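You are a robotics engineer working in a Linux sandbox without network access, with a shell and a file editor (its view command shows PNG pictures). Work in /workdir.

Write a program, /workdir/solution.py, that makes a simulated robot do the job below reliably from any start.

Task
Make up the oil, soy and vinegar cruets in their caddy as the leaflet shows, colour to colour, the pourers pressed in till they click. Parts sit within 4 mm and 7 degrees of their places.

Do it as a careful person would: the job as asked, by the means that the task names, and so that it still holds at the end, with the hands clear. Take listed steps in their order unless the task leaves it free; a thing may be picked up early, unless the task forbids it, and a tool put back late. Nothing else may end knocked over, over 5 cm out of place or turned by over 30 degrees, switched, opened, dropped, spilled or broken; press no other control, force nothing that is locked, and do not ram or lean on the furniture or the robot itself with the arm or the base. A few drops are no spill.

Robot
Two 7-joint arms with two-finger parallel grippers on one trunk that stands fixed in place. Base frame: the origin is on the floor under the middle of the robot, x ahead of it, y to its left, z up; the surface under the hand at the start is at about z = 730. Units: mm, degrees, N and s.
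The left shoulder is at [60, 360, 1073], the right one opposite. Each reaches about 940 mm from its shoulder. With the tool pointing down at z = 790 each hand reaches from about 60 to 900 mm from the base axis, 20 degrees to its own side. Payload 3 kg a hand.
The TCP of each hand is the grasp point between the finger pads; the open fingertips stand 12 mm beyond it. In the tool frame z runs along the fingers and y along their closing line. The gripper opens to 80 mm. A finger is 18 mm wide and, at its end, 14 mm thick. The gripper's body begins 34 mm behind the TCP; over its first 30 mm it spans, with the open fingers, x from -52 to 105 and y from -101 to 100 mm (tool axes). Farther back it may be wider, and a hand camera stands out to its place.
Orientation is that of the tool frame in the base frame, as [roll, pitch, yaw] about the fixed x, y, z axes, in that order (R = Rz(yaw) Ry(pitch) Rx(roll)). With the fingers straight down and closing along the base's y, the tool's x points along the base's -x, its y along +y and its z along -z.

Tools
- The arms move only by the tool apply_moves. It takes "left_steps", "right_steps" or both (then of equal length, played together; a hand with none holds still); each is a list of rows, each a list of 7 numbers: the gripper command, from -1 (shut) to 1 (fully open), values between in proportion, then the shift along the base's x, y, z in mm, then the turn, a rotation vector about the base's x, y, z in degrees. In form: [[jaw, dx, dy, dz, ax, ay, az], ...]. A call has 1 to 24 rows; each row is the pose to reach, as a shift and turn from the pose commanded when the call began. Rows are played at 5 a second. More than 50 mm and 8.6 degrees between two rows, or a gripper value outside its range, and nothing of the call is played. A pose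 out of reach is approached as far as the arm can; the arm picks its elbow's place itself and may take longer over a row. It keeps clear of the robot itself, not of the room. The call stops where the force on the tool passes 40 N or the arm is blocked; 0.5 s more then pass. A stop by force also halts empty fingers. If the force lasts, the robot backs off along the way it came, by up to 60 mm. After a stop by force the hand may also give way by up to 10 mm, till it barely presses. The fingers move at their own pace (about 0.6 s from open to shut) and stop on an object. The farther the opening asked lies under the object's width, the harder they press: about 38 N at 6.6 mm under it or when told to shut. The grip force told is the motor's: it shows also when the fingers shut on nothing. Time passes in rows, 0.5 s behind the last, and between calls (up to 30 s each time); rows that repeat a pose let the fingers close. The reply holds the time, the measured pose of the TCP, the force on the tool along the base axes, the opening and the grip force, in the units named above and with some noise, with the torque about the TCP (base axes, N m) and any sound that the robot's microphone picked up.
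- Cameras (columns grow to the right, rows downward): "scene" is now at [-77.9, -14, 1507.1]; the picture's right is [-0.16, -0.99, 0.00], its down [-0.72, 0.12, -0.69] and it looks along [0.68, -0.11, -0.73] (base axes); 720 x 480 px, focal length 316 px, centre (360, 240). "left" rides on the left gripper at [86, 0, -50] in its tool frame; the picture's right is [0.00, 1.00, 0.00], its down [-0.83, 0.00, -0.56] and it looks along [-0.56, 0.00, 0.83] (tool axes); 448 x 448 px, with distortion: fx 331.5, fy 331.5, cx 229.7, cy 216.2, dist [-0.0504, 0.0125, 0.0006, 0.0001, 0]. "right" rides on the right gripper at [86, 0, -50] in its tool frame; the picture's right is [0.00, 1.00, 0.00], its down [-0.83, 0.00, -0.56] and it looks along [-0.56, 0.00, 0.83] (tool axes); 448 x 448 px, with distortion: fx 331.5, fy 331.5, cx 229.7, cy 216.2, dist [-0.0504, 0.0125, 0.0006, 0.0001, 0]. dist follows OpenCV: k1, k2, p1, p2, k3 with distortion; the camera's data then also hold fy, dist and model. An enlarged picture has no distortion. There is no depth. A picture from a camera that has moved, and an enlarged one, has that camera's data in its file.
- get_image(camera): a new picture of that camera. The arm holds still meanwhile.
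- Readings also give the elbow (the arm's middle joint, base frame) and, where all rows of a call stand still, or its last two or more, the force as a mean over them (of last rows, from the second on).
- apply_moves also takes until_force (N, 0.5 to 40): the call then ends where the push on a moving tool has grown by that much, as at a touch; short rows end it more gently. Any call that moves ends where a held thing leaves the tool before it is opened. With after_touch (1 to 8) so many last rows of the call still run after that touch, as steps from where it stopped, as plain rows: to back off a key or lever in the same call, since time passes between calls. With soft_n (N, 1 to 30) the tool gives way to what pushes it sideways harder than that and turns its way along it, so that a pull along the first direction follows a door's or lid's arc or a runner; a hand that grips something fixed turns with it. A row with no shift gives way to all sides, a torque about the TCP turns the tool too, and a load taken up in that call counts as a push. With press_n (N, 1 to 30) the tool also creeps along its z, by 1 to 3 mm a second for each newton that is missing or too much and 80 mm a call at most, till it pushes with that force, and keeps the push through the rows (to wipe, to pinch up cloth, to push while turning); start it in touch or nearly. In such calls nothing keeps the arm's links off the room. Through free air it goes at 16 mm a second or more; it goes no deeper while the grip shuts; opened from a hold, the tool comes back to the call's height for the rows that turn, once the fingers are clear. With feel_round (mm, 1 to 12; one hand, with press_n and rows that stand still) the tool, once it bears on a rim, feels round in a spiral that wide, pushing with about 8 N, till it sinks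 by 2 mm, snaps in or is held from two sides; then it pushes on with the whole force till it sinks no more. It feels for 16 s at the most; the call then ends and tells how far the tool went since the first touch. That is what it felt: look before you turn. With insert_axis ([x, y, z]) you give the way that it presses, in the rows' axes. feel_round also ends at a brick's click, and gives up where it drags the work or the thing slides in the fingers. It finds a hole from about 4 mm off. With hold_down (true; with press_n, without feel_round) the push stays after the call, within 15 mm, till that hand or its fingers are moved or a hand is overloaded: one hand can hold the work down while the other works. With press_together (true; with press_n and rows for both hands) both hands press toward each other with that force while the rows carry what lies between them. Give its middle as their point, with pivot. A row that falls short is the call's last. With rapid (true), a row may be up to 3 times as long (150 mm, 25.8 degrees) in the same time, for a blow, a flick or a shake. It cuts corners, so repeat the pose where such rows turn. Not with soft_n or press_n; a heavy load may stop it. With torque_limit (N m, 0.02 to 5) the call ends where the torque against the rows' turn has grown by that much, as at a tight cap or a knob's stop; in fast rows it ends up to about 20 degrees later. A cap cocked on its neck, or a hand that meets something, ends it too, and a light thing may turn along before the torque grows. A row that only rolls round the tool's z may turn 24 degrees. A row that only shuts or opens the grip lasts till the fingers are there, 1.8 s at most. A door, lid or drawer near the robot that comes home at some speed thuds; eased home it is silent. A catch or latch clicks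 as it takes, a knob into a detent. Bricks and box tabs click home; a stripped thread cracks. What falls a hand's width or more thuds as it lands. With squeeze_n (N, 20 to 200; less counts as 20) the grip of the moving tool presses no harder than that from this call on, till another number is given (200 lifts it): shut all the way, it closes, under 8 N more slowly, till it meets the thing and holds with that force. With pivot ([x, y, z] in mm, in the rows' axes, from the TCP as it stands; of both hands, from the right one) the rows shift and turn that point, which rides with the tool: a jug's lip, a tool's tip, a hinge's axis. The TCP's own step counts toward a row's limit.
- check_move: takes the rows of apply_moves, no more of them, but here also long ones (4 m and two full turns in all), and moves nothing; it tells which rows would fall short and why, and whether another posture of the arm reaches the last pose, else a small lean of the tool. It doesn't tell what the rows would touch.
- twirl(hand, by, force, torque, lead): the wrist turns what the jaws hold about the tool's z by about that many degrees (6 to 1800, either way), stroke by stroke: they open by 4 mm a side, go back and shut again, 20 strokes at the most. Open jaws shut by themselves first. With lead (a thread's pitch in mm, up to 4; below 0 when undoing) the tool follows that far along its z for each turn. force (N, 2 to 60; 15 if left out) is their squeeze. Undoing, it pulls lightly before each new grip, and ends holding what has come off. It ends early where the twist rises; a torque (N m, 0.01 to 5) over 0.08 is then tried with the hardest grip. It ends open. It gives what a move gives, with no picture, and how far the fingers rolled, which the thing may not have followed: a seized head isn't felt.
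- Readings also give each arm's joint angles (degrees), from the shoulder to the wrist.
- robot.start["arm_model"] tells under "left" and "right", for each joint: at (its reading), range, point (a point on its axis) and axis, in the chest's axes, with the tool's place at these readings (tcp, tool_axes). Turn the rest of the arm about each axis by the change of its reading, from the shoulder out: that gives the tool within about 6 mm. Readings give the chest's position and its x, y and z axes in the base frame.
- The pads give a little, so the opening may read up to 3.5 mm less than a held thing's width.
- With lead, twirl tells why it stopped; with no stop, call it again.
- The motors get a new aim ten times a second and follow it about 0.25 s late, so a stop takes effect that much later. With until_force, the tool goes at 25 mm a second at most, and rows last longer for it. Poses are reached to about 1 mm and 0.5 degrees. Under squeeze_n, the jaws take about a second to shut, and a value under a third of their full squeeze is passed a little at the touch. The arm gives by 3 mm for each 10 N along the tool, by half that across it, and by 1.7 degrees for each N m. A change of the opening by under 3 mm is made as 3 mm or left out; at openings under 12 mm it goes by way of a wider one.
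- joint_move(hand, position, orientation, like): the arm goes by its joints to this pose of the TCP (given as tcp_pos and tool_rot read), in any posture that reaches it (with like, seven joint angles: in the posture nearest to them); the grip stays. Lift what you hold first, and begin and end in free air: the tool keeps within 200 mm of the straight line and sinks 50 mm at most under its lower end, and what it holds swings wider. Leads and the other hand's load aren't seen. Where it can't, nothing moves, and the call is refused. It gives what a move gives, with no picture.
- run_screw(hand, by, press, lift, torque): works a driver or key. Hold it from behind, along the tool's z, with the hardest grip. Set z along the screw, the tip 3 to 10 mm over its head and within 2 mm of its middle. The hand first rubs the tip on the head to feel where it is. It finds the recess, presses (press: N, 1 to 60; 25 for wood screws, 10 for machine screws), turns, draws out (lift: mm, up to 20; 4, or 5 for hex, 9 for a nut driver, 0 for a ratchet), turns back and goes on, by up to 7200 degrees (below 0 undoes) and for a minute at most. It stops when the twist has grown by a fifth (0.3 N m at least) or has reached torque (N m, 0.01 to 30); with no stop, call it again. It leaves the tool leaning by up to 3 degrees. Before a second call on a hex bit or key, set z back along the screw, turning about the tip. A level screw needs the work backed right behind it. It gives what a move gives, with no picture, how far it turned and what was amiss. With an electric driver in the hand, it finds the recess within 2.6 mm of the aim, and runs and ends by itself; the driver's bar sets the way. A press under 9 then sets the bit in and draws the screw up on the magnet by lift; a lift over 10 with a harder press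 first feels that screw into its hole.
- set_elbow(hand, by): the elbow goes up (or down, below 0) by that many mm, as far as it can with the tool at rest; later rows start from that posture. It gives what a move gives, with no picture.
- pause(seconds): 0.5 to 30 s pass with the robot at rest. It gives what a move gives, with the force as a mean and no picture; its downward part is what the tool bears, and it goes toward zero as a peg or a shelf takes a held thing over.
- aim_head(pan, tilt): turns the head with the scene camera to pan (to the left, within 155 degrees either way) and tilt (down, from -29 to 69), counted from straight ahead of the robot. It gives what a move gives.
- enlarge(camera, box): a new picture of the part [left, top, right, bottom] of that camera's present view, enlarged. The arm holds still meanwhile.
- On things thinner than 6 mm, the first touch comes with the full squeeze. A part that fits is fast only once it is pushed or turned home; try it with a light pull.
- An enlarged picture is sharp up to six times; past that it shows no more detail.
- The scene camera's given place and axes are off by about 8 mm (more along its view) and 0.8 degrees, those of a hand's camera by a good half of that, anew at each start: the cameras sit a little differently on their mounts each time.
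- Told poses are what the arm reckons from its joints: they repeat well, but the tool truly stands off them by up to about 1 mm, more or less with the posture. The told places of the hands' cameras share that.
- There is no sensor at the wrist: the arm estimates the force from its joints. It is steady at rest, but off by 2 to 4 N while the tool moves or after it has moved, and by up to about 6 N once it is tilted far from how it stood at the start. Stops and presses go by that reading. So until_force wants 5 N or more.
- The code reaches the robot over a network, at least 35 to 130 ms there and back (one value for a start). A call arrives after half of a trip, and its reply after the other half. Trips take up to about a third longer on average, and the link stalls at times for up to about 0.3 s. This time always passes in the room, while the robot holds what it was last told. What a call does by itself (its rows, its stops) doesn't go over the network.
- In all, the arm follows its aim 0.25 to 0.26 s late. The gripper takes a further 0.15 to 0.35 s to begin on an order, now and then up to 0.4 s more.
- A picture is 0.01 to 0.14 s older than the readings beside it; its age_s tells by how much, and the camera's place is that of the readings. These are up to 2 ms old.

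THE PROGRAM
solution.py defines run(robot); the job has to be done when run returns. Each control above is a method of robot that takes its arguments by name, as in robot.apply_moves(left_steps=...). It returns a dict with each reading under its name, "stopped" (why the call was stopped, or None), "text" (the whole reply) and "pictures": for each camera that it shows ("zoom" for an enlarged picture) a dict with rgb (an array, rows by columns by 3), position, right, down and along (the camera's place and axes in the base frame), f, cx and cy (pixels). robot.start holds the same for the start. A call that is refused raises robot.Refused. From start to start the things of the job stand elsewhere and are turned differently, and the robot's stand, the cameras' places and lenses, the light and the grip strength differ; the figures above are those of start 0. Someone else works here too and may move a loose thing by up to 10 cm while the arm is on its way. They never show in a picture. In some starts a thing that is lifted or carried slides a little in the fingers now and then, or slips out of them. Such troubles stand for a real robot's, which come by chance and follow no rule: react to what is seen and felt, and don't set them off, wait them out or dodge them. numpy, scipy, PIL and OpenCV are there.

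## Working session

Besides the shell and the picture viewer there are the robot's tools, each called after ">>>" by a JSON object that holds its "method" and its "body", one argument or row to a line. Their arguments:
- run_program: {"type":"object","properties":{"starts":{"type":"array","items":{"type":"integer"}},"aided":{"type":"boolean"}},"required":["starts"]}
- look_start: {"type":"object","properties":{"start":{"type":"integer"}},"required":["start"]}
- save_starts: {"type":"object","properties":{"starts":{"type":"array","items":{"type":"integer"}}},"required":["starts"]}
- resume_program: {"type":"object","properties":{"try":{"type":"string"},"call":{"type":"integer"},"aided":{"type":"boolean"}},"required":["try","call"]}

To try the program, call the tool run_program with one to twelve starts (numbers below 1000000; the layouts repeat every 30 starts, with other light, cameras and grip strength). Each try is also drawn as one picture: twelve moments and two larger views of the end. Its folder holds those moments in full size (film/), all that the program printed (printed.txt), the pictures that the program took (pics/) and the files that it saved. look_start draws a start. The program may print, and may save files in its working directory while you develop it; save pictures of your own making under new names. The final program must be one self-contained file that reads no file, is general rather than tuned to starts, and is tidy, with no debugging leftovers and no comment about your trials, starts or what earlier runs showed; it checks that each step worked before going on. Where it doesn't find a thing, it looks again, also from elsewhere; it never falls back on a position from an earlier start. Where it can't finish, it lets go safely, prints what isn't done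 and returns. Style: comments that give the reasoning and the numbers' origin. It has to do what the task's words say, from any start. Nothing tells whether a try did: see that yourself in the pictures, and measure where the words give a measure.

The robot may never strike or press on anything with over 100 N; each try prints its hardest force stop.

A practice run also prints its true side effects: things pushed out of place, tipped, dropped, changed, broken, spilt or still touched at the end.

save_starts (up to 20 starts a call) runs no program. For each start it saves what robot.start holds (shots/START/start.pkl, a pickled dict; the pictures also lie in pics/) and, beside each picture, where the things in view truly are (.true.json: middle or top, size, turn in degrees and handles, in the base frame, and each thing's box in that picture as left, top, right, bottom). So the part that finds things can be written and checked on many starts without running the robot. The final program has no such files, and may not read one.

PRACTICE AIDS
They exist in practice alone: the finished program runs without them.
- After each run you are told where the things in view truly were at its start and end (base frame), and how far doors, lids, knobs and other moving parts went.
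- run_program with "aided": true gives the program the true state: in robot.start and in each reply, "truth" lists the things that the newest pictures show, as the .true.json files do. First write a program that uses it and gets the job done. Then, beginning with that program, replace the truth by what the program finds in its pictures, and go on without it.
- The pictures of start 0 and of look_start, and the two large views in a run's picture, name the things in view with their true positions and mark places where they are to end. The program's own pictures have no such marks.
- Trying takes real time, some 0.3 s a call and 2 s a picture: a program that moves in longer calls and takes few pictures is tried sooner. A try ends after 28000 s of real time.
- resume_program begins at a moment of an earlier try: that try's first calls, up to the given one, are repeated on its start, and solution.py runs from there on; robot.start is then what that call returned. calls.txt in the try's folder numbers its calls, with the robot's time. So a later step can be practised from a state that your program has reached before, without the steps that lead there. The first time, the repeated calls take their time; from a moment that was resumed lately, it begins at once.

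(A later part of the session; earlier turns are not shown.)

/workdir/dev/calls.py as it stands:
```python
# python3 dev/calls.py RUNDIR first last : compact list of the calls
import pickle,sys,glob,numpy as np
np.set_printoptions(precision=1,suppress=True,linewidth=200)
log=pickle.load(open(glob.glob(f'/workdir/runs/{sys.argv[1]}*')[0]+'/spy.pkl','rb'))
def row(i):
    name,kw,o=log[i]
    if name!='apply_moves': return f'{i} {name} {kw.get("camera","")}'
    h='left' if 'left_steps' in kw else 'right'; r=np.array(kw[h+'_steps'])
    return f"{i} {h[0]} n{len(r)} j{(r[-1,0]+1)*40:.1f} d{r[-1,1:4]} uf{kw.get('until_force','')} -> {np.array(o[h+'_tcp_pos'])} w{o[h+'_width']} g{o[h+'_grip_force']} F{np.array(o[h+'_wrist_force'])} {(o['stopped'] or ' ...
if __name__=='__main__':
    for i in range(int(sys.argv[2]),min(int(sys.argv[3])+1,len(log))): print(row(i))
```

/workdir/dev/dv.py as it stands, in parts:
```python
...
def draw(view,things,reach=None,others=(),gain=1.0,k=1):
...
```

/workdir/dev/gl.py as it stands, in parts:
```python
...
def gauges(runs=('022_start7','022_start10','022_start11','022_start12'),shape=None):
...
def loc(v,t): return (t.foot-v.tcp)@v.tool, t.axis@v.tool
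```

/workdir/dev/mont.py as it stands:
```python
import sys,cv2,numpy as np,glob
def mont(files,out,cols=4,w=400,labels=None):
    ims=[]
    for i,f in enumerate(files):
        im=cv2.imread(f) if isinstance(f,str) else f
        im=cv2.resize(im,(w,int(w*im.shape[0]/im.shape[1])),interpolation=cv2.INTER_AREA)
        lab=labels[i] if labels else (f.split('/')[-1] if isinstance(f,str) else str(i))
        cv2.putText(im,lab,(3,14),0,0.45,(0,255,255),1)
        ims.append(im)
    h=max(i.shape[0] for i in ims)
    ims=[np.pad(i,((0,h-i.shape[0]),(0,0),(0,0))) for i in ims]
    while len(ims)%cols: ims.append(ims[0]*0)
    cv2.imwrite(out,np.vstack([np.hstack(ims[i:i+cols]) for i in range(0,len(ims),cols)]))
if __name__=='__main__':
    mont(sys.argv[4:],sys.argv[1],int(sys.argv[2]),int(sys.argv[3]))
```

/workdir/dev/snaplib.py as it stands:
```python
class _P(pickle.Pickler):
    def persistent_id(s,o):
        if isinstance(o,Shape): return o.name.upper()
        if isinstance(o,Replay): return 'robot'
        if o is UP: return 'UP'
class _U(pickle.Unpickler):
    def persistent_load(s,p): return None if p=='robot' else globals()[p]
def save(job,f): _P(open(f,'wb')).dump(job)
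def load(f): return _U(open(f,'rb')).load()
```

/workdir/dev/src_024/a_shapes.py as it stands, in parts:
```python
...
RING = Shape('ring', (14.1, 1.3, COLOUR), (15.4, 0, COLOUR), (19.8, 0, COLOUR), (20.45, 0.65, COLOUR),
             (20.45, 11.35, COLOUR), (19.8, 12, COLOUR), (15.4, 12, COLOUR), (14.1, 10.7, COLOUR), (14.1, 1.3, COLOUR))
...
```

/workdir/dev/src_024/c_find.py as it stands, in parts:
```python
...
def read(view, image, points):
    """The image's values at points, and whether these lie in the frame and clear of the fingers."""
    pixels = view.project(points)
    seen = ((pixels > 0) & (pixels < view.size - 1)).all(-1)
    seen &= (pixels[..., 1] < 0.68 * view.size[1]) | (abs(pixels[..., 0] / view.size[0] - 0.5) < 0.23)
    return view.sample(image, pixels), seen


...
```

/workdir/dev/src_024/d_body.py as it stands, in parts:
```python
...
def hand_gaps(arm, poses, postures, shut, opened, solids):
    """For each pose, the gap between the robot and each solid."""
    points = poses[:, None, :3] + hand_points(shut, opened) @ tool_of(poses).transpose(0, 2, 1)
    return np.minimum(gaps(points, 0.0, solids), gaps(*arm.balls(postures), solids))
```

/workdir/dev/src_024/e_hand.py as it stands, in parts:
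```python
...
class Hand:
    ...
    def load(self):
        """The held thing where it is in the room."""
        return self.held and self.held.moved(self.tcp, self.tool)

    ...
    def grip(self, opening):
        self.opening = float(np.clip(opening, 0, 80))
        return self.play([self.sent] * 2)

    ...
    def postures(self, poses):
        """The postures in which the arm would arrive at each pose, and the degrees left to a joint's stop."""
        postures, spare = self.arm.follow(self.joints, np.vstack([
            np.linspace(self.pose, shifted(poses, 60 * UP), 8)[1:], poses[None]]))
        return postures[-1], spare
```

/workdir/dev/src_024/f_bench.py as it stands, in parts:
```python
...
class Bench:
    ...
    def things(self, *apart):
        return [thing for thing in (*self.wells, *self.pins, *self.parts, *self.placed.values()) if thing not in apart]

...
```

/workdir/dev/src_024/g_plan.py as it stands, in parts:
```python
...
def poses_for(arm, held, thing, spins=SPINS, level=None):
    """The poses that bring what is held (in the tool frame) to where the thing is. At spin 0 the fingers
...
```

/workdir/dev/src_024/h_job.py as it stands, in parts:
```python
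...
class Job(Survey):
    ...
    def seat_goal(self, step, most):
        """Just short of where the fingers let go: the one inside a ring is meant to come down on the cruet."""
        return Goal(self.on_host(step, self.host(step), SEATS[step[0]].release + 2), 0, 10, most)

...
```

```bash
cd /workdir && sed -n 55,100p runs/024_start14/printed.txt | cut -c1-170; echo; sed -n 88,124p runs/024_start28/printed.txt | cut -c1-170
```

```text
  DBG aim 0.81 [-0.21  0.09  0.  ]
  DBG in (0, 0) False height 14.0
  DBG after 0.85 [ 0.1  -0.27 -0.08] tilt 0.3
  DBG inspect red ring 1.00 [522.23 -43.22 748.  ] [-0.  0.  1.] moved [-0.54  0.43 -0.  ]
DBG red ring: seat left cost 4.2 (14.5, 9.6, 0, 0, -15.65) 17.0 lean 0 [533.29 -32.16 758.5   -0.    -0.   -45.  ]
  DBG hover 1.00 [-0.26  0.3  -0.01]
  DBG width 7.7 29.9 9.6
  DBG gauge 0.96 [ 0.06 -1.03  0.18] 0.1
  DBG gauge 0.74 [ 1.81  0.57 -1.04] 1.1
  DBG aim 0.87 [0.21 0.01 0.05]
  DBG in (0, 0) True height 138.0
  DBG gauge 0.78 [ 0.01 -0.22 -0.  ] 0.0
  DBG in (1, 0) True height 137.8
  DBG gauge 0.77 [-0.04  0.41 -0.24] 0.0
  DBG in (-1, 0) True height 138.2
  DBG gauge 0.77 [ 0.83 -0.05  0.19] 0.5
  DBG in (0, 0.9) True height 138.1
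  DBG gauge 0.78 [-0.04  0.06 -0.26] 0.0
  DBG in (0, -0.9) True height 141.5
  DBG gauge 0.76 [-0.04  0.03 -0.24] 0.1
  DBG in (2, 0) True height 138.6
  DBG gauge 0.80 [0.   0.11 0.03] 0.0
  DBG in (-2, 0) True height 141.5
  DBG gauge 0.78 [-0.02  0.21 -0.07] 0.0
Setback: the red ring does not go in
  DBG gauge 0.90 [-0.03 -0.31 -0.21] 0.1
  DBG put [437.89 -80.   730.  ] [0. 0. 1.] [451.25 -70.66 744.03  -0.23   1.49 -44.78] True [ 0.15 -0.14  2.27]
  DBG inspect red ring 0.99 [439.04 -82.37 736.  ] [-0.  0.  1.] moved [ 1.15 -2.37 -0.  ]
DBG red ring: seat left cost 4.5 (14.5, 9.6, 0, 0, -15.65) 17.0 lean 0 [450.11 -71.31 746.5   -0.    -0.   -45.  ]
  DBG hover 0.99 [-0.4   0.11  0.05]
  DBG width 7.7 29.5 9.6
  DBG gauge 0.97 [ 0.06 -1.    0.18] 0.1
  DBG gauge 0.76 [ 1.55  0.58 -0.86] 1.0
  DBG aim 0.87 [0.41 0.05 0.05]
  DBG in (0, 0) True height 137.1
  DBG after 0.91 [-0.03  0.47  0.04] tilt 0.4
  DBG inspect green ring 0.92 [ 547.21 -272.3   748.  ] [-0.  0.  1.] moved [-0.58  0.24  0.  ]
DBG green ring: seat right cost 4.6 (14.5, 9.6, 0, 0, 15.65) 17.0 lean 0 [ 551.26 -287.42  758.5    -0.     -0.     15.  ]
  DBG hover 0.93 [-0.31 -0.04 -0.02]
  DBG width 7.7 29.8 9.6
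  DBG gauge 0.97 [0.05 0.09 0.22] 0.1
  DBG gauge 0.97 [ 1.54  0.27 -0.44] 0.6
  DBG aim 0.77 [-0.43  0.33  0.01]
  DBG in (0, 0) False height 136.2
  DBG after 0.94 [ 0.58 -1.09 -0.11] tilt 0.1
  DBG inspect blue ring 0.98 [ 517.43 -356.12  748.01] [-0.  0.  1.] moved [-0.39  0.42  0.01]

  DBG aim 0.67 [-0.57  0.11  0.02]
  DBG in (0, 0) False height 136.4
  DBG after 0.96 [-0.01 -0.67 -0.19] tilt 0.6
  DBG inspect green ring 0.92 [ 542.29 -501.77  748.01] [-0.  0.  1.] moved [-0.67  0.38  0.01]
DBG green ring: seat right cost 4.5 (14.5, 9.6, 0, 0, -15.65) 17.0 lean 0 [ 546.34 -486.65  758.51   -0.     -0.    -15.  ]
  DBG hover 0.86 [-0.61 -0.36  0.03]
  DBG width 7.8 34.2 9.6
  DBG gauge 0.76 [ 0.04 -0.57  0.16] 0.1
  DBG gauge 0.93 [ 1.74 -0.19 -1.24] 0.4
  DBG aim 0.69 [-0.45 -1.11  0.01]
  DBG in (0, 0) True height 140.2
  DBG gauge 0.90 [0.03 0.   0.1 ] 0.0
  DBG in (1, 0) True height 137.6
  DBG gauge 0.89 [0.05 0.2  0.21] 0.0
  DBG in (-1, 0) True height 140.3
  DBG gauge 0.92 [-0.04  0.08 -0.19] 0.0
  DBG in (0, 0.9) True height 137.5
  DBG gauge 0.87 [ 0.   -0.04  0.01] 0.0
  DBG in (0, -0.9) True height 139.8
  DBG gauge 0.92 [ 0.01 -0.3   0.01] 0.0
  DBG in (2, 0) True height 137.8
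  DBG gauge 0.90 [0.01 0.4  0.03] 0.0
  DBG in (-2, 0) True height 141.2
  DBG gauge 0.92 [ 0.03 -0.33  0.07] 0.0
Setback: the green ring does not go in
  DBG gauge 0.99 [ 0.44 -0.02  2.25] 1.3
  DBG put [390.33 160.   730.  ] [0. 0. 1.] [376.75 169.79 747.38  -0.02  -1.3   59.91] False [0.15 0.41 0.92]
  DBG inspect green ring 1.00 [391.58 161.49 736.  ] [-0.  0.  1.] moved [1.25 1.49 0.  ]
DBG green ring: seat right cost 4.8 (14.5, 9.6, 0, 0, 15.65) 17.0 lean 0 [405.14 153.67 746.5   -0.    -0.    60.  ]
  DBG hover 1.00 [-0.83 -0.72  0.02]
  DBG width 7.8 34.1 9.6
  DBG gauge 0.89 [ 0.06 -0.28  0.33] 0.1
  DBG gauge 0.97 [-0.05 -0.57 -0.17] 0.0
  DBG aim 0.67 [-0.34 -0.95  0.01]
  DBG in (0, 0) False height 136.4
  DBG after 0.95 [ 0.39 -0.17  0.24] tilt 0.1
  DBG inspect blue ring 0.99 [ 529.25 -601.98  748.  ] [-0.  0.  1.] moved [-0.59  0.21  0.01]
```

```bash
cd /workdir && cat dev/spy.py; cat dev/snap.py; python3 - <<'E'
import pickle,glob
for r in ('024_start14','024_start8'):
    log=pickle.load(open(f'/workdir/runs/{r}/spy.pkl','rb'))
    print(r,len(log),[i for i,(n,k,o) in enumerate(log) if k.get('until_force')==10])
E
```

```text
# ---- dev wrapper: records every reply so that a try can be replayed offline
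import pickle as _pickle, time as _time
_inner = run
class _Spy:
    def __init__(s, robot):
        s._r = robot; s.start = robot.start; s.Refused = robot.Refused; s.log = [('start', {}, s._thin(robot.start))]
    def _thin(s, o):
        return {**o, 'pictures': {k: {a: b for a, b in p.items() if a != 'rgb'} for k, p in o.get('pictures', {}).items()}}
    def __getattr__(s, name):
        def call(**kw):
            o = getattr(s._r, name)(**kw); s.log.append((name, kw, s._thin(o))); return o
        return call
def run(robot):
    global SPY
    SPY = _Spy(robot); t0 = _time.process_time()
    try: _inner(SPY)
    finally:
        _pickle.dump(SPY.log, open('spy.pkl', 'wb')); print('cpu %.0f s' % (_time.process_time() - t0))
# python3 dev/snap.py RUN SRC n1 n2 ...: replays a run and pickles the job at each Setback / advance (numbered) -> /tmp/snap/RUN_n.pkl
import sys
exec(open('/workdir/dev/dv.py').read().replace('dev/src/',f'dev/{sys.argv[2]}/'))
exec(open('/workdir/dev/snaplib.py').read())
d=glob.glob(f'/workdir/runs/{sys.argv[1]}*')[0]
r=Replay(d); os.makedirs('/tmp/snap',exist_ok=True)
import io,contextlib
def wrap(name):
    o=getattr(Job,name)
    def f(self,*a):
        save(self,f'/tmp/snap/{sys.argv[1]}_{r.i}_{name}.pkl'); return o(self,*a)
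    setattr(Job,name,f)
for n in ('recover','advance','fetch_early','plan'): wrap(n)
try:
    with contextlib.redirect_stdout(io.StringIO()): run(r)
except Diverged as e: print('diverged',e)
024_start14 730 [646, 705]
024_start8 547 [463, 522]
```

```bash
cd /workdir && cat dev/dumpg.py; echo ----; cat dev/gl.py; echo ----; cat dev/dv.py; grep -h -A2 "ring: seat" -A6 runs/02[124]_start*/printed.txt | grep -E "gauge|in \(0, 0" | cut -c1-70 | paste - - - | head -40
```

```text
# replays a run with the sources of that time and dumps every gauge
import sys
exec(open('/workdir/dev/dv.py').read().replace('dev/src/','dev/src_022/'))
import io,contextlib,copy
d=glob.glob(f'/workdir/runs/{sys.argv[1]}*')[0]
r=Replay(d); out=[]
og=Job.gauge; oz=Hand.zoom
def zoom(self,*a):
    self.lastview=oz(self,*a); return self.lastview
Hand.zoom=zoom
def gauge(self,hand):
    b=hand.load; og(self,hand); v=hand.lastview; a=hand.load
    out.append(dict(call=r.i-1,shape=b.shape.name,colour=b.colour,before=(b.foot,b.axis),after=(a.foot,a.axis),grip=tuple(hand.grasp.grip),
       view={k:x for k,x in v.__dict__.items() if k not in('mount','held')},mount=copy.deepcopy(hand.mount.__dict__)))
Job.gauge=gauge
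try:
    with contextlib.redirect_stdout(io.StringIO()): run(r)
except Diverged as e: print('diverged',e)
pickle.dump(out,open(f'/tmp/g_{sys.argv[1]}.pkl','wb')); print(len(out))
----
exec(open('/workdir/dev/dv.py').read())
SH={s.name:s for s in (CRUET,RING,POURER,CAP)}
def gauges(runs=('022_start7','022_start10','022_start11','022_start12'),shape=None):
    out=[]
    for r in runs:
        for g in pickle.load(open(f'/tmp/g_{r}.pkl','rb')):
            if shape and g['shape']!=shape: continue
            m=Mount.__new__(Mount); m.__dict__=g['mount']; v=View.__new__(View); v.__dict__=dict(g['view'],mount=m,held=[])
            v.run=r; v.call=g['call']; v.before=Thing(SH[g['shape']],g['colour'],*g['before']); v.after=Thing(SH[g['shape']],g['colour'],*g['after']); v.grip=Grip(*g['grip'])
            out.append(v)
    return out
def loc(v,t): return (t.foot-v.tcp)@v.tool, t.axis@v.tool
----
# dev helpers: load sources and logged pictures
import glob,pickle,json,sys,os,time
for _f in sorted(glob.glob('/workdir/dev/src/*.py')): exec(compile(open(_f).read(),_f,'exec'))
np.set_printoptions(precision=2,suppress=True,linewidth=160)
def load_log(d,mounts=None):
    log=pickle.load(open(d+'/log.pkl','rb'))
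    files=sorted(f for f in glob.glob(d+'/pics/*.png') if not os.path.basename(f).startswith('000'))
    mounts=mounts or {'left':Mount(),'right':Mount()}
    out=[]
    for e,f in zip(log,files):
        h=e['cam']; p=dict(e['pic'],rgb=cv2.imread(f)[:,:,::-1]); o=e['o']
        v=View(p,mounts[h],np.array(o[h+'_tcp_pos']),Rotation.from_euler('xyz',o[h+'_tool_rot'],degrees=True).as_matrix(),o[h+'_width'])
        v.tag=e['tag']; v.hand=h; v.file=f; v.o=o; out.append(v)
    return out,mounts
def draw(view,things,reach=None,others=(),gain=1.0,k=1):
    im=cv2.resize((255*np.clip(view.rgb[:,:,::-1]/255.,0,1)**(1/gain)).astype(np.uint8),None,fx=k,fy=k,interpolation=cv2.INTER_CUBIC)
    for t in things:
        if reach:
            P,N,off,w,paint=find_edges(view,t,max(reach,1.5*view.scale(t.middle)),others)
            for q,ww in zip(view.project(P+off[:,None]*N),w):
                if ww>0.3: cv2.circle(im,tuple(((q+.5)*k*4-2).astype(int)),5,(255,0,255),-1,shift=2)
        else: P=t.outline(view.eye,max(1,1.5*view.scale(t.middle)))[0]
        for q in view.project(P): cv2.circle(im,tuple(((q+.5)*k*4-2).astype(int)),3,(255,255,0),-1,shift=2)
    return im
sys.path.insert(0,'/workdir/dev')
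from mont import mont
def truth(s):
    th={}
    for c in ['scene','left','right']:
        for t in json.load(open(f'/workdir/shots/{s%30}/pics/000_{c}.true.json'))['things']: th[(t['name'],tuple(t['centre']))]=t
    return list(th.values())
class Diverged(BaseException): pass
class Replay:
    """Stands in for the robot, answering from a recorded try."""
    class Refused(Exception): pass
    def __init__(s,d):
        s.d=d; s.log=pickle.load(open(d+'/spy.pkl','rb')); s.i=1
        s.files=sorted((f for f in glob.glob(d+'/pics/*.png') if not os.path.basename(f).startswith('000')),key=lambda f:int(os.path.basename(f).split('_')[0])); s.k=0
        s.start=s.log[0][2]
        for c,p in s.start['pictures'].items(): p['rgb']=cv2.imread(f'{d}/pics/000_{c}.png')[:,:,::-1]
    def __getattr__(s,name):
        def call(**kw):
            if s.i>=len(s.log) or s.log[s.i][0]!=name: raise Diverged(f'call {s.i}: {name}')
            o=s.log[s.i][2]; s.i+=1
            for c,p in o['pictures'].items(): p['rgb']=cv2.imread(s.files[s.k])[:,:,::-1]; s.k+=1
            return o
        return call
def all_views(d):
    """Every picture of a recorded try as a View (tag = call number), with fresh mounts."""
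    r=Replay(d); hands={s:Hand(r,s) for s in ('left','right')}; out=[]
    for i,(name,kw,_) in enumerate(r.log[1:],1):
        o=getattr(r,name)()
        if 'left_tcp_pos' in o:
            for h in hands.values(): h.note(o,h.pose[5])
        for c,p in o['pictures'].items():
            v=hands[kw['camera']].view(p); v.tag=i; v.hand=kw['camera']; v.zoom=c=='zoom'; out.append(v)
    return out,{s:h.mount for s,h in hands.items()}
def calibrated(d,s):
    """Sweep views of a recorded try with mounts calibrated; wells."""
    if os.path.exists(d+'/spy.pkl'): V,M=all_views(d); S=V[:12]; C=[v for v in V[12:26] if v.zoom]
    else:
        log=pickle.load(open(d+'/log.pkl','rb')); files=sorted(f for f in glob.glob(d+'/pics/*.png') if not os.path.basename(f).startswith('000')); M={}; S=[]
        for e,f in zip(log,files):
            h=e['cam']; p=dict(e['pic'],rgb=cv2.imread(f)[:,:,::-1]); o=e['o']; tcp=np.array(o[h+'_tcp_pos']); R=Rotation.from_euler('xyz',o[h+'_tool_rot'],degrees=True).as_matrix()
            M.setdefault(h,Mount(p,tcp,R)); S.append(View(M[h],tcp,R,80,None,p)); S[-1].hand=h
        C=S
    cy={0:-120,1:-70,2:-120,3:-120,4:80,5:30,6:-70,7:-120,8:30,9:-220,10:-70,11:-120,12:30,26:80,28:-220}[s%30]; cx=703 if s%30 in(4,6,8,26) else 653
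    W=[Thing(WELL,c,[cx,cy+d_,742]) for c,d_ in zip(COLOURS,(88,0,-88))]
    for h in M:
        balance(M[h],S)
        for r in ((12,8,4),(2,1)):
            fit(W,[v for v in C if v.hand==h],r,priors=[[(e,l,t@e,.2) for e in np.eye(3) for l,t in((0,w0),(100,w0+100*UP))] for w0 in [np.array([cx,cy+d_,742.]) for d_ in(88,0,-88)]],mount=M[h])
    return S,W
  DBG gauge 1.00 score 1.00 exp 0.58 [ 0.69  0.8  -0.7 ] 1.2	  DBG in (0, 0) False height 136.2 off [  -0.25   -1.58 -136.18]	  DBG gauge 0.88 score 0.99 exp 0.58 [ 1.19  0.83 -0.73] 1.3
  DBG in (0, 0) False height 136.4 off [   0.22    2.28 -136.43]	  DBG gauge 0.99 score 1.00 exp 0.52 [-0.07  0.29 -0.18] 0.9	  DBG in (0, 0) True height 136.2 off [   1.2    -0.66 -136.24]
  DBG gauge 0.89 score 0.91 exp 0.53 [-0.19 -0.24 -0.83] 2.1	  DBG in (0, 0) False height 137.1 off [   3.59   -2.84 -137.02]	  DBG gauge 0.96 score 1.00 exp 0.56 [ 0.68 -0.3   0.34] 1.6
  DBG in (0, 0) False height 136.1 off [   3.85    0.01 -136.05]	  DBG gauge 0.99 score 0.98 exp 0.54 [-0.07 -0.51 -0.16] 0.4	  DBG in (0, 0) False height 136.2 off [   0.27   -0.25 -136.15]
  DBG gauge 0.94 score 1.00 exp 0.53 [-0.46  0.69 -0.54] 0.2	  DBG in (0, 0) False height 136.8 off [  -0.35   -0.22 -136.79]	  DBG gauge 0.98 score 0.99 exp 0.55 [-0.1   0.66 -0.28] 0.2
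  DBG in (0, 0) False height 136.0 off [  -0.47    0.29 -136.01]	  DBG gauge 0.91 score 1.00 exp 0.58 [ 0.71  0.65 -0.71] 2.3	  DBG in (0, 0) True height 137.1 off [   3.23    2.88 -137.  ]
  DBG gauge 0.85 score 0.85 exp 0.60 [ 0.81  0.71 -0.19] 0.1	  DBG in (0, 0) False height 136.5 off [  -0.52   -0.14 -136.45]	  DBG gauge 0.97 score 1.00 exp 0.54 [-0.26 -0.08  0.81] 2.6
  DBG in (0, 0) False height 134.7 off [   5.06   -0.96 -134.61]	  DBG gauge 0.99 score 1.00 exp 0.55 [ 0.1   0.71 -0.23] 0.6	  DBG in (0, 0) False height 136.2 off [  -2.1     0.37 -136.17]
  DBG gauge 0.85 score 0.76 exp 0.58 [ 0.31 -0.55  0.23] 0.4	  DBG in (0, 0) False height 135.3 off [  -0.29   -0.95 -135.28]	  DBG gauge 0.99 score 1.00 exp 0.52 [-0.06 -0.53 -0.04] 0.5
  DBG in (0, 0) False height 135.9 off [  -1.55   -0.44 -135.85]	  DBG gauge 0.99 score 1.00 exp 0.55 [ 0.06 -0.45  0.76] 0.3	  DBG in (0, 0) False height 134.3 off [   1.89    0.14 -134.28]
  DBG gauge 0.86 [-0.04  0.78 -0.13] 0.0	  DBG gauge 0.94 [-0.02  0.04  0.02] 0.0	  DBG in (0, 0) False height 136.1
  DBG gauge 0.86 [0.03 0.68 0.25] 0.1	  DBG gauge 1.00 [-0.01  0.03  0.01] 0.0	  DBG in (0, 0) False height 135.6
  DBG gauge 0.97 [0.02 0.6  0.12] 0.0	  DBG gauge 0.98 [-0.07 -0.18 -0.31] 0.0	  DBG in (0, 0) False height 135.8
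  DBG gauge 0.90 [ 2.42  0.72 -1.39] 0.8	  DBG gauge 0.89 [ 0.08 -0.53  0.36] 0.0	  DBG gauge 0.96 [1.05 0.12 0.2 ] 0.2
  DBG gauge 0.88 [-0.03  0.06 -0.12] 0.0	  DBG in (0, 0) False height 135.7	  DBG gauge 0.97 [ 1.31  0.11 -0.22] 0.2
  DBG gauge 0.95 [-0.    0.11  0.02] 0.0	  DBG in (0, 0) False height 136.1	  DBG gauge 0.98 [-0.02  0.63 -0.15] 0.0
  DBG gauge 1.00 [ 0.1  -0.23  1.29] 1.2	  DBG in (0, 0) False height 134.7	  DBG gauge 0.96 [ 0.06 -1.03  0.18] 0.1
  DBG gauge 0.74 [ 1.81  0.57 -1.04] 1.1	  DBG in (0, 0) True height 138.0	  DBG gauge 0.97 [ 0.06 -1.    0.18] 0.1
  DBG gauge 0.76 [ 1.55  0.58 -0.86] 1.0	  DBG in (0, 0) True height 137.1	  DBG gauge 0.97 [0.05 0.09 0.22] 0.1
  DBG gauge 0.97 [ 1.54  0.27 -0.44] 0.6	  DBG in (0, 0) False height 136.2	  DBG gauge 1.00 [0.05 0.05 0.21] 0.0
  DBG gauge 0.96 [0.06 0.33 0.2 ] 0.0	  DBG in (0, 0) False height 135.0	  DBG gauge 0.97 [ 0.01 -0.95 -0.1 ] 0.0
  DBG gauge 0.84 [0.05 0.18 0.15] 0.0	  DBG in (0, 0) False height 135.3	  DBG gauge 0.93 [0.05 0.04 0.31] 0.1
  DBG gauge 1.00 [0.04 0.27 0.23] 0.1	  DBG in (0, 0) False height 135.0	  DBG gauge 1.00 [0.05 0.65 0.22] 0.1
  DBG gauge 0.99 [ 0.81 -0.87  0.18] 0.4	  DBG in (0, 0) False height 135.3	  DBG gauge 0.99 [-0.01 -0.66  0.04] 0.0
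  DBG gauge 1.00 [ 0.04 -0.1   0.26] 0.1	  DBG in (0, 0) False height 136.4	  DBG gauge 0.76 [ 0.04 -0.57  0.16] 0.1
  DBG gauge 0.93 [ 1.74 -0.19 -1.24] 0.4	  DBG in (0, 0) True height 140.2	  DBG gauge 0.89 [ 0.06 -0.28  0.33] 0.1
  DBG gauge 0.97 [-0.05 -0.57 -0.17] 0.0	  DBG in (0, 0) False height 136.4	  DBG gauge 0.98 [-0.04 -0.37 -0.13] 0.0
  DBG gauge 1.00 [ 0.97 -0.09  0.68] 0.4	  DBG gauge 1.00 [-0.02 -0.72 -0.02] 0.0	  DBG gauge 0.99 [-0.05  0.11 -0.14] 0.0
  DBG in (0, 0) False height 136.6	  DBG gauge 0.88 [0.47 0.34 0.87] 0.7	  DBG gauge 0.79 [0.03 0.08 0.17] 0.0
  DBG in (0, 0) False height 135.0	  DBG gauge 0.93 [-0.02  0.78  0.01] 0.0	  DBG gauge 0.92 [ 0.   -0.31  0.1 ] 0.0
  DBG in (0, 0) False height 135.6	  DBG gauge 0.99 [0.07 0.85 0.22] 0.0	  DBG gauge 1.00 [-0.01 -0.03 -0.11] 0.0
  DBG in (0, 0) False height 134.8		
```

```bash
cd /workdir && python3 dev/calls.py 024_start14 644 652; python3 dev/calls.py 024_start14 703 710;  python3 dev/calls.py 024_start8 461 467;python3 dev/calls.py 024_start8 520 527
```

```text
644 r n2 j14.4 d[ -0.2  -0.2 -25.1] uf -> [651.6 -20.8 971.3] w15.6 g4.9 F[-0.3 -0.9  1.5]  
645 r n9 j14.4 d[ -0.    0.  -12.9] uf7 -> [652.  -20.5 962.6] w16.8 g9.6 F[ 0.5 -0.6  6.7]  
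646 r n4 j14.4 d[ 0.   0.  -3.5] uf10 -> [652.3 -20.4 960.4] w16.8 g10.8 F[-0.2 -0.9  7.8]  
647 r n2 j33.0 d[0. 0. 0.] uf -> [652.3 -20.4 960.4] w32.9 g0.1 F[-0.5 -0.8  1.2]  
648 r n6 j33.0 d[ 0.   0.  42.3] uf -> [651.5 -20.5 998. ] w32.9 g0.0 F[-0.1  0.3 -0.3]  
649 r n2 j0.0 d[0. 0. 0.] uf -> [651.5 -20.5 998. ] w0.0 g22.9 F[-0.1  0.2 -0.4]  
650 r n4 j0.0 d[ 0.6 -0.  -6.3] uf -> [652.4 -20.6 991.7] w0.0 g23.2 F[ 1.4 -1.9  0.3]  
651 r n24 j0.0 d[  0.    0.  -23.9] uf14 -> [652.6 -20.6 976.8] w0.0 g23.0 F[ 1.4 -0.7  0.4] stopped in row 23 (right hand) 
652 r n24 j0.0 d[  0.    0.  -23.9] uf22 -> [653.  -20.3 961.4] w0.0 g23.5 F[-0.9 -1.9 14.4]  
703 l n2 j14.4 d[ -0.4   0.2 -24.8] uf -> [ 651.8 -107.3  971.6] w15.8 g4.7 F[ 0.9 -0.2 -0.2]  
704 l n9 j14.4 d[  0.1  -0.1 -13. ] uf7 -> [ 652.4 -108.5  962.1] w17.0 g11.9 F[1.2 0.4 2.2] stopped in row 9 (left hand):  
705 l n8 j14.4 d[-0.4  0.7 -7. ] uf10 -> [ 652.2 -107.6  960.1] w17.0 g11.6 F[ 4.2 -0.3  8.4]  
706 l n2 j33.0 d[0. 0. 0.] uf -> [ 652.3 -107.3  960.1] w33.1 g0.2 F[3.8 0.7 1.2]  
707 l n6 j33.0 d[ 0.   0.  42.4] uf -> [ 651.8 -107.4  997.3] w33.1 g0.1 F[1.8 1.8 0.1]  
708 l n5 j33.0 d[ 0.  0. 45.] uf -> [ 651.8 -106.6 1042.7] w33.1 g0.0 F[ 3.4 -1.4 -0.1]  
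709 l n21 j33.0 d[-151.8  667.2   27.6] uf -> [ 499.8  560.3 1070.4] w33.1 g0.0 F[ 3.  -0.9 -1.6]  
710 r n15 j33.0 d[123.  439.6 -13.7] uf -> [ 622.7 -120.2 1055.8] w32.6 g0.1 F[ 0.9 -0.1 -0.2]  
461 r n2 j14.4 d[ -0.6  -0.3 -24.9] uf -> [702.5  31.3 972.1] w15.6 g3.8 F[-1.3  0.7 -0.1]  
462 r n9 j14.4 d[  0.1  -0.1 -13. ] uf7 -> [703.3  31.  962. ] w16.4 g7.4 F[0.8 1.2 4.8]  
463 r n4 j14.4 d[ 0.   0.  -3.5] uf10 -> [703.   31.2 960.2] w16.4 g7.4 F[0.3 1.  7.7]  
464 r n2 j33.0 d[0. 0. 0.] uf -> [702.9  31.1 960.2] w33.4 g0.1 F[-0.3  1.1 -0.5]  
465 r n6 j33.0 d[ 0.  0. 42.] uf -> [703.3  30.4 997.3] w33.4 g0.1 F[-0.3  1.5 -0.4]  
466 r n2 j0.0 d[0. 0. 0.] uf -> [703.3  30.5 997.2] w0.0 g16.0 F[-0.3  1.4 -0.4]  
467 r n4 j0.0 d[-0.3  1.2 -6.1] uf -> [702.8  31.9 991.7] w0.0 g16.4 F[ 0.7  0.8 -0.3]  
520 l n2 j14.4 d[ -0.8  -0.2 -25.1] uf -> [701.6 -57.7 972.1] w15.6 g4.4 F[ 0.8 -1.5 -0.8]  
521 l n9 j14.4 d[  0.1   0.  -13. ] uf7 -> [702.8 -58.4 964.6] w16.6 g8.0 F[-0.2 -1.6 -0.5] stopped in row 9 (left hand):  
522 l n10 j14.4 d[-0.8  0.8 -9. ] uf10 -> [701.9 -57.4 960.8] w16.6 g7.6 F[ 1.2 -1.3  6. ]  
523 l n2 j33.0 d[0. 0. 0.] uf -> [701.9 -57.1 960.8] w32.8 g0.0 F[ 0.8 -1.4 -1.5]  
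524 l n6 j33.0 d[ 0.   0.  41.9] uf -> [701.3 -57.1 997.3] w32.8 g0.1 F[ 0.5 -1.4 -1.4]  
525 l n5 j33.0 d[ 0.  0. 45.] uf -> [ 701.6  -56.7 1042.5] w32.8 g0.1 F[-0.3 -1.2 -1.2]  
526 l n20 j33.0 d[-201.4  617.    27.6] uf -> [ 499.7  559.8 1070. ] w32.8 g0.1 F[ 0.7 -0.7 -1.3]  
527 r n16 j33.0 d[173.3 488.4 -13.5] uf -> [ 673.4  -71.4 1056. ] w32.6 g0.0 F[-0.8 -0.1  0.7]  
```

```bash
cd /workdir && export OMP_NUM_THREADS=1 OPENBLAS_NUM_THREADS=1 && sed -i "s#dev/src_022/#dev/src_024/#; s#^r=Replay(d); out=\[\]#r=Replay(d); out=[]; TEST.append(1)#" dev/dumpg.py && (for p in "14 28" "8 22" "11 12"; do for s in $p; do timeout 250 python3 dev/dumpg.py 024_start$s & done; wait; done) 2>&1 | tail
```

```text
53
61
35
39
39
34
```

```bash
cd /workdir && export OMP_NUM_THREADS=1 OPENBLAS_NUM_THREADS=1 && cat > /tmp/t1.py <<'E'
exec(open('/workdir/dev/gl.py').read())
G=gauges([f'024_start{s}' for s in (14,28,8,22,11,12)],'ring')
ims=[]
for v in G:
    d=(v.after.middle-v.before.middle)@v.tool
    if abs(d[0])>1.2:
        print(v.run,v.call,v.before.colour,d,loc(v,v.before),v.mount.shift)
        if len(ims)<8: ims+= [draw(v,[v.before],gain=1.3),draw(v,[v.after],gain=1.3)]
mont(ims,'/tmp/m.png',4,448)
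E
python3 /tmp/t1.py; cat dev/mont.py
```

```text
024_start14 185 red [ 1.81  0.57 -1.04] (array([  0.27, -16.69,  16.26]), array([ 0.,  0., -1.])) [-0.22 -3.87  6.77]
024_start14 244 red [ 1.55  0.58 -0.86] (array([  0.  , -16.66,  16.76]), array([ 0.,  0., -1.])) [-0.22 -3.87  6.77]
024_start14 269 green [ 1.54  0.27 -0.44] (array([ 0.27, 15.75, 16.45]), array([-0., -0., -1.])) [ 0.4  -1.06 -4.09]
024_start28 282 green [ 1.74 -0.19 -1.24] (array([ -0.46, -16.22,  16.46]), array([-0.,  0., -1.])) [-0.34  0.44 -3.46]
024_start12 218 red [ 2.42  0.72 -1.39] (array([-0.09, 15.65, 16.38]), array([ 0.,  0., -1.])) [ 1.41 -1.66 -6.67]
024_start12 269 green [ 1.31  0.11 -0.22] (array([  0.01, -15.65,  16.38]), array([-0.,  0., -1.])) [ 1.41 -1.66 -6.67]
import sys,cv2,numpy as np,glob
def mont(files,out,cols=4,w=400,labels=None):
    ims=[]
    for i,f in enumerate(files):
        im=cv2.imread(f) if isinstance(f,str) else f
        im=cv2.resize(im,(w,int(w*im.shape[0]/im.shape[1])),interpolation=cv2.INTER_AREA)
        lab=labels[i] if labels else (f.split('/')[-1] if isinstance(f,str) else str(i))
        cv2.putText(im,lab,(3,14),0,0.45,(0,255,255),1)
        ims.append(im)
    h=max(i.shape[0] for i in ims)
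    ims=[np.pad(i,((0,h-i.shape[0]),(0,0),(0,0))) for i in ims]
    while len(ims)%cols: ims.append(ims[0]*0)
    cv2.imwrite(out,np.vstack([np.hstack(ims[i:i+cols]) for i in range(0,len(ims),cols)]))
if __name__=='__main__':
    mont(sys.argv[4:],sys.argv[1],int(sys.argv[2]),int(sys.argv[3]))
```

View /tmp/m.png

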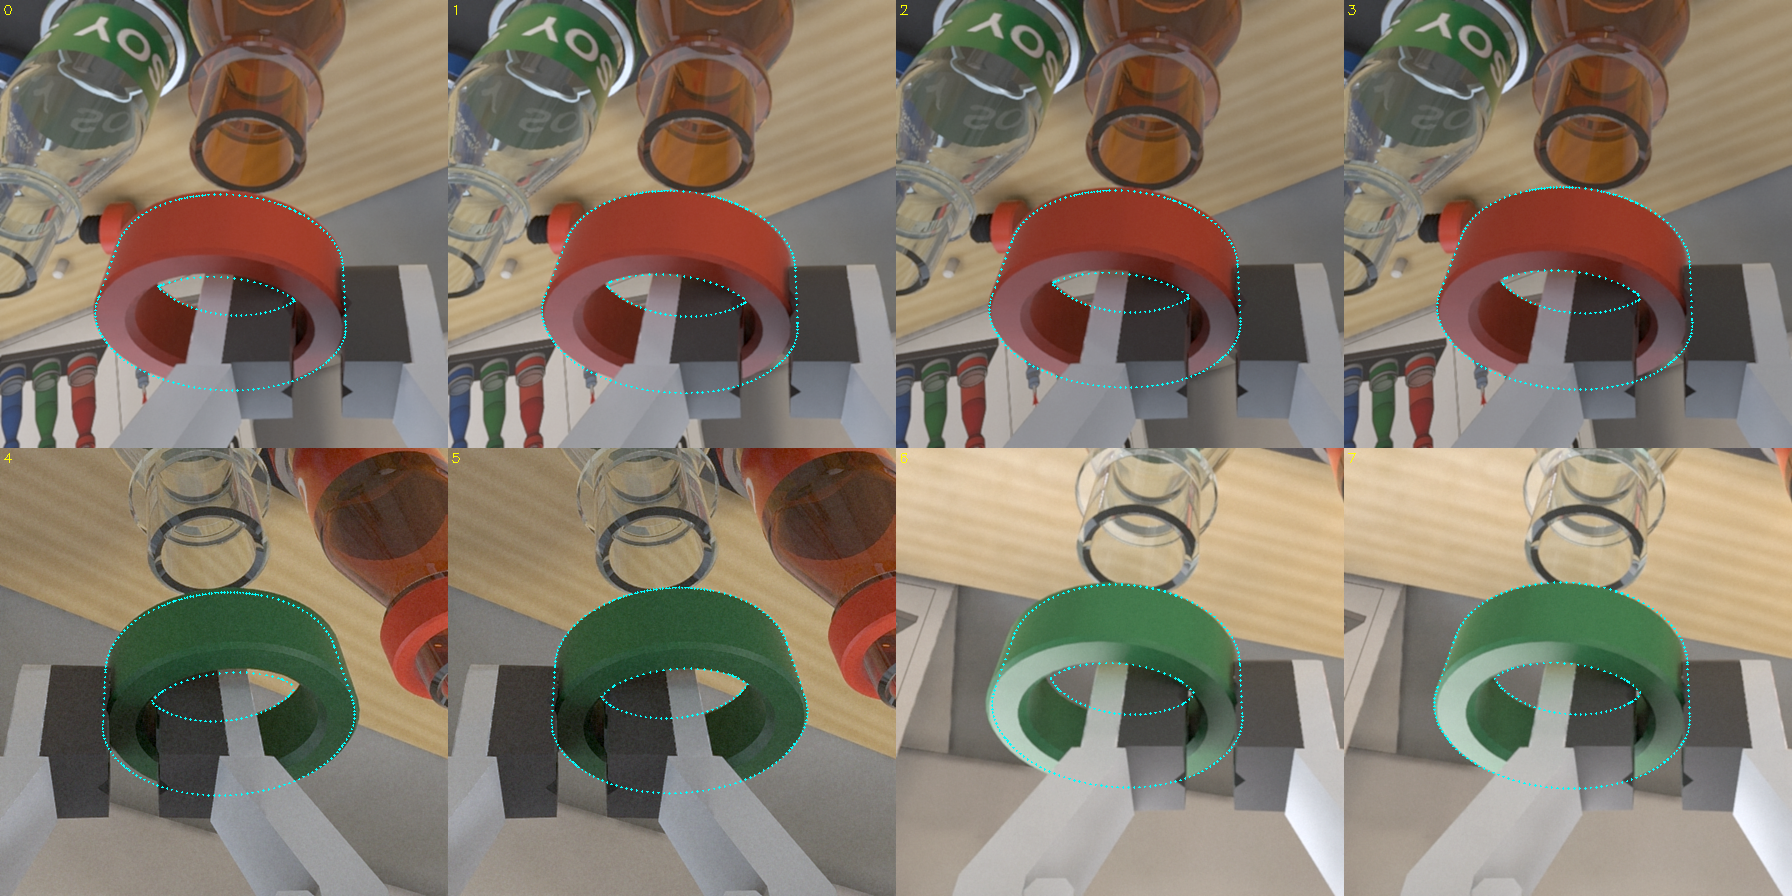

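```bash
cd /workdir && export OMP_NUM_THREADS=1 OPENBLAS_NUM_THREADS=1 && sed -i "s#^r=Replay(d); os.makedirs#r=Replay(d); globals().get('TEST',[]).append(1); os.makedirs#" dev/snap.py && rm -f /tmp/snap/* && (python3 dev/snap.py 024_start28 src_024 & python3 dev/snap.py 024_start12 src_024 & wait); ls /tmp/snap | grep -E "recover|early"; sed -n 60,400p runs/024_start12/printed.txt | grep -vE "gauge|hover|width|aim|after|DBG in \(|press|put" | cut -c1-150 | tail -n +22 | head -60
```

```text
024_start12_219_recover.pkl
024_start12_404_recover.pkl
024_start12_588_recover.pkl
024_start12_60_fetch_early.pkl
024_start28_312_recover.pkl
024_start28_361_recover.pkl
024_start28_435_recover.pkl
024_start28_538_recover.pkl
024_start28_54_fetch_early.pkl
024_start28_563_recover.pkl
DBG green pourer: move right cost 4.2 (43, 8.8, 0, 0, 0) 24.8 lean 70 [ 743.97 -210.44  763.53   17.97   -8.79   63.94]
  DBG inspect green pourer 0.77 [437.27 -79.08 762.01] [-0.  0.  1.] moved [-0.29  0.92  0.01]
DBG green pourer: seat left cost 0.7 (43, 8.8, 0, 0, 0) 24.8 lean 0 [437.27 -79.08 775.01  -0.    -0.   -45.  ]
  DBG inspect blue pourer 0.78 [ 648.71 -323.25  758.35] [ 0.77 -0.64  0.  ] moved [ 1.73 -1.23  0.  ]
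  DBG found black cap 0.34 [ 692. -320.  750.] tilt 0
DBG blue pourer: move right cost 7.2 (24, 32.7, 2, 0, 0) 48.7 lean 52 [ 643.51 -318.91  763.23   24.33   29.19  140.18]
Setback: the blue pourer has slipped out of the fingers
  DBG found blue pourer 0.79 [ 600. -267.  763.] tilt 65
  DBG found black cap 0.35 [ 819. -378.  738.] tilt 90
  DBG inspect blue pourer 0.70 [ 601.67 -266.75  762.4 ] [ 0.82 -0.38  0.43] moved [ 0.01  0.29 -0.08]
  DBG found black cap 0.34 [ 811. -385.  746.] tilt 90
DBG blue pourer: move right cost 2.9 (46, 8.8, 0.2, 0, 0) 24.8 lean 45 [ 613.7  -272.38  770.35    8.2    17.5   -25.1 ]
  DBG inspect blue pourer 0.75 [ 437.94 -161.26  762.01] [-0.  0.  1.] moved [ 0.38 -1.26  0.01]
  DBG found black cap 0.33 [613. -88. 754.] tilt 90
DBG blue pourer: seat left cost 0.7 (43, 8.8, 0, 0, 0) 24.8 lean 0 [ 437.94 -161.26  775.01   -0.     -0.    -60.  ]
  DBG flip 0.92 0.846 [0. 0. 1.] 0.92 0.267 [-0. -0. -1.]
  DBG inspect black cap 0.92 [437.94  83.03 745.51] [0. 0. 1.] moved [0.38 3.03 0.01]
  DBG found black cap 0.39 [252.  73. 742.] tilt 90
DBG black cap: seat right cost 0.8 (22, 17, 0, 14.4, 0) 33.0 lean 0 [437.94  83.03 754.01  -0.     0.    45.  ]
  DBG spread 0.9 5.5 height 57.3
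  DBG flip 0.92 0.746 [ 0. -0.  1.] 0.92 0.144 [ 0. -0. -1.]
  DBG inspect black cap 0.92 [ 763.48 -322.26  757.5 ] [ 0. -0.  1.] moved [0.2  0.95 0.01]
  DBG found black cap 0.29 [ 878. -499.  754.] tilt 90
DBG black cap: seat right cost 0.2 (22, 17, 0, 14.4, 0) 33.0 lean 0 [ 763.48 -322.26  766.      0.      0.      0.  ]
  DBG spread 1.1 2.7 height 57.9
  DBG found black cap 0.48 [682. -98. 750.] tilt 90
  DBG found black cap 0.76 [863. 108. 738.] tilt 90
  DBG flip 0.74 0.379 [ 1.   0.1 -0. ] 0.76 0.386 [-1.  -0.1  0. ]
  DBG flip 0.48 0.350 [-1. -0.  0.] 0.47 0.335 [ 1.   0.1 -0. ]
  DBG inspect black cap 0.48 [860.43 109.4  738.47] [-1.   -0.05  0.  ] moved [-0.2   1.24  0.03]
  DBG found black cap 0.51 [861. 110. 738.] tilt 90
Setback: the black cap is not where it was seen
  DBG found black cap 0.66 [863. 109. 738.] tilt 90
  DBG found black cap 0.74 [864. 108. 738.] tilt 90
  DBG found black cap 0.77 [863. 109. 738.] tilt 90
  DBG found black cap 0.66 [865. 108. 734.] tilt 90
  DBG found black cap 0.76 [863. 109. 738.] tilt 90
  DBG found black cap 0.73 [864. 109. 738.] tilt 90
  DBG found black cap 0.68 [864. 108. 738.] tilt 90
  DBG found black cap 0.74 [864. 109. 738.] tilt 90
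  DBG found black cap 0.73 [863. 109. 738.] tilt 90
  DBG found black cap 0.65 [866. 108. 734.] tilt 90
Not done: the cap of the blue set is not in its place.
cpu 204 s
```

```bash
cd /workdir && export OMP_NUM_THREADS=1 OPENBLAS_NUM_THREADS=1
cat > /tmp/t2.py <<'E'
exec(open('/workdir/dev/dv.py').read()); exec(open('/workdir/dev/snaplib.py').read())
job=load('/tmp/snap/024_start28_361_recover.pkl'); hand=job.hands[1]
print(hand.pose,hand.joints,hand.held.foot,hand.held.axis)
step=(RING,'blue'); goal=job.seat_goal(step,21); solids=job.blocks+job.things()
poses=poses_for(hand.arm,hand.held,goal.thing)
P,sp=hand.postures(poses); room=hand_gaps(hand.arm,poses,P,hand.grasp.grip.width,hand.grasp.release,solids)
for p,s,r in zip(poses,sp,room): print(p,round(s,1),r.min().round(2),solids[r.argmin()])
E
python3 /tmp/t2.py | cut -c1-130; grep -n "DBG \(flip\|inspect black\|early black\)" runs/024_start12/printed.txt | head -20
```

```text
[ 520.7  -615.7   782.5    -0.41   -0.11  -30.1 ] [-17.   28.  -10.4 130.6  12.3  22.   -7.5] [ 0.13 15.29 15.66] [-0. -0. -1.]
[ 654.16 -324.16  909.13   -0.04   -0.28    0.  ] 41.5 1.0 blue cruet
[ 658.11 -323.63  909.13    0.03   -0.27   15.  ] 41.7 1.0 blue cruet
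[ 661.79 -322.09  909.13    0.1    -0.25   30.  ] 41.8 1.0 blue cruet
[ 664.94 -319.65  909.13    0.16   -0.2    45.  ] 41.8 1.0 blue cruet
[ 667.36 -316.47  909.13    0.21   -0.15   60.  ] 41.8 1.0 blue cruet
[ 668.87 -312.78  909.12    0.24   -0.08   75.  ] 41.8 1.0 blue cruet
[ 669.38 -308.82  909.12    0.25   -0.01   90.  ] 41.7 1.0 blue cruet
[ 668.84 -304.87  909.12    0.25    0.06  105.  ] 41.6 1.0 blue cruet
[ 667.3  -301.19  909.12    0.22    0.13  120.  ] 41.5 1.0 blue cruet
[ 664.86 -298.03  909.12    0.18    0.19  135.  ] 41.4 1.0 blue cruet
[ 661.69 -295.62  909.12    0.12    0.24  150.  ] 41.2 1.0 blue cruet
[ 658.   -294.1   909.12    0.06    0.27  165.  ] 41.0 1.0 blue cruet
[ 654.04 -293.6   909.12   -0.01    0.28  180.  ] 40.7 1.0 blue cruet
[ 650.09 -294.13  909.12   -0.09    0.28  195.  ] 28.7 1.0 blue cruet
[ 646.41 -295.68  909.12   -0.15    0.25  210.  ] 14.2 1.0 blue cruet
[ 643.25 -298.12  909.12   -0.21    0.21  225.  ] -0.4 1.0 blue cruet
[ 640.84 -301.29  909.12   -0.26    0.15 -120.  ] -2.1 1.0 blue cruet
[ 639.32 -304.98  909.12   -0.29    0.09 -105.  ] 12.5 1.0 blue cruet
[ 638.82 -308.94  909.12   -0.31    0.02  -90.  ] 27.2 1.0 blue cruet
[ 639.35 -312.89  909.13   -0.3    -0.06  -75.  ] 40.6 1.0 blue cruet
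[ 640.89 -316.57  909.13   -0.28   -0.12  -60.  ] 40.7 1.0 blue cruet
[ 643.33 -319.73  909.13   -0.23   -0.18  -45.  ] 40.9 1.0 blue cruet
[ 646.51 -322.14  909.13   -0.18   -0.23  -30.  ] 41.1 1.0 blue cruet
[ 650.2  -323.66  909.13   -0.11   -0.26  -15.  ] 41.3 1.0 blue cruet
14:  DBG flip 1.00 0.837 [ 0. -0.  1.] 1.00 0.661 [ 0.  0. -1.]
15:  DBG flip 0.99 0.821 [0. 0. 1.] 0.99 0.651 [ 0. -0. -1.]
16:  DBG flip 0.75 0.628 [ 1.   0.1 -0. ] 0.74 0.649 [-1.  -0.1  0. ]
27:DBG early black cap [ 768.35 -287.28  757.49] 2.0 2.0
28:DBG early black cap [ 763.28 -323.21  757.49] 1.9 1.9
29:DBG early black cap [863.13 108.67 735.34] None None
30:  DBG flip 0.51 0.334 [-1. -0.  0.] 0.48 0.281 [ 1.   0.1 -0. ]
31:  DBG inspect black cap 0.51 [860.32 109.37 738.47] [-1.   -0.05  0.  ] moved [-2.81  0.7   3.13]
33:  DBG flip 0.92 0.800 [ 0. -0.  1.] 0.92 0.186 [ 0. -0. -1.]
34:  DBG inspect black cap 0.92 [ 768.59 -286.07  757.5 ] [ 0. -0.  1.] moved [0.24 1.2  0.01]
172:  DBG flip 0.92 0.846 [0. 0. 1.] 0.92 0.267 [-0. -0. -1.]
173:  DBG inspect black cap 0.92 [437.94  83.03 745.51] [0. 0. 1.] moved [0.38 3.03 0.01]
186:  DBG flip 0.92 0.746 [ 0. -0.  1.] 0.92 0.144 [ 0. -0. -1.]
187:  DBG inspect black cap 0.92 [ 763.48 -322.26  757.5 ] [ 0. -0.  1.] moved [0.2  0.95 0.01]
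200:  DBG flip 0.74 0.379 [ 1.   0.1 -0. ] 0.76 0.386 [-1.  -0.1  0. ]
201:  DBG flip 0.48 0.350 [-1. -0.  0.] 0.47 0.335 [ 1.   0.1 -0. ]
202:  DBG inspect black cap 0.48 [860.43 109.4  738.47] [-1.   -0.05  0.  ] moved [-0.2   1.24  0.03]
```

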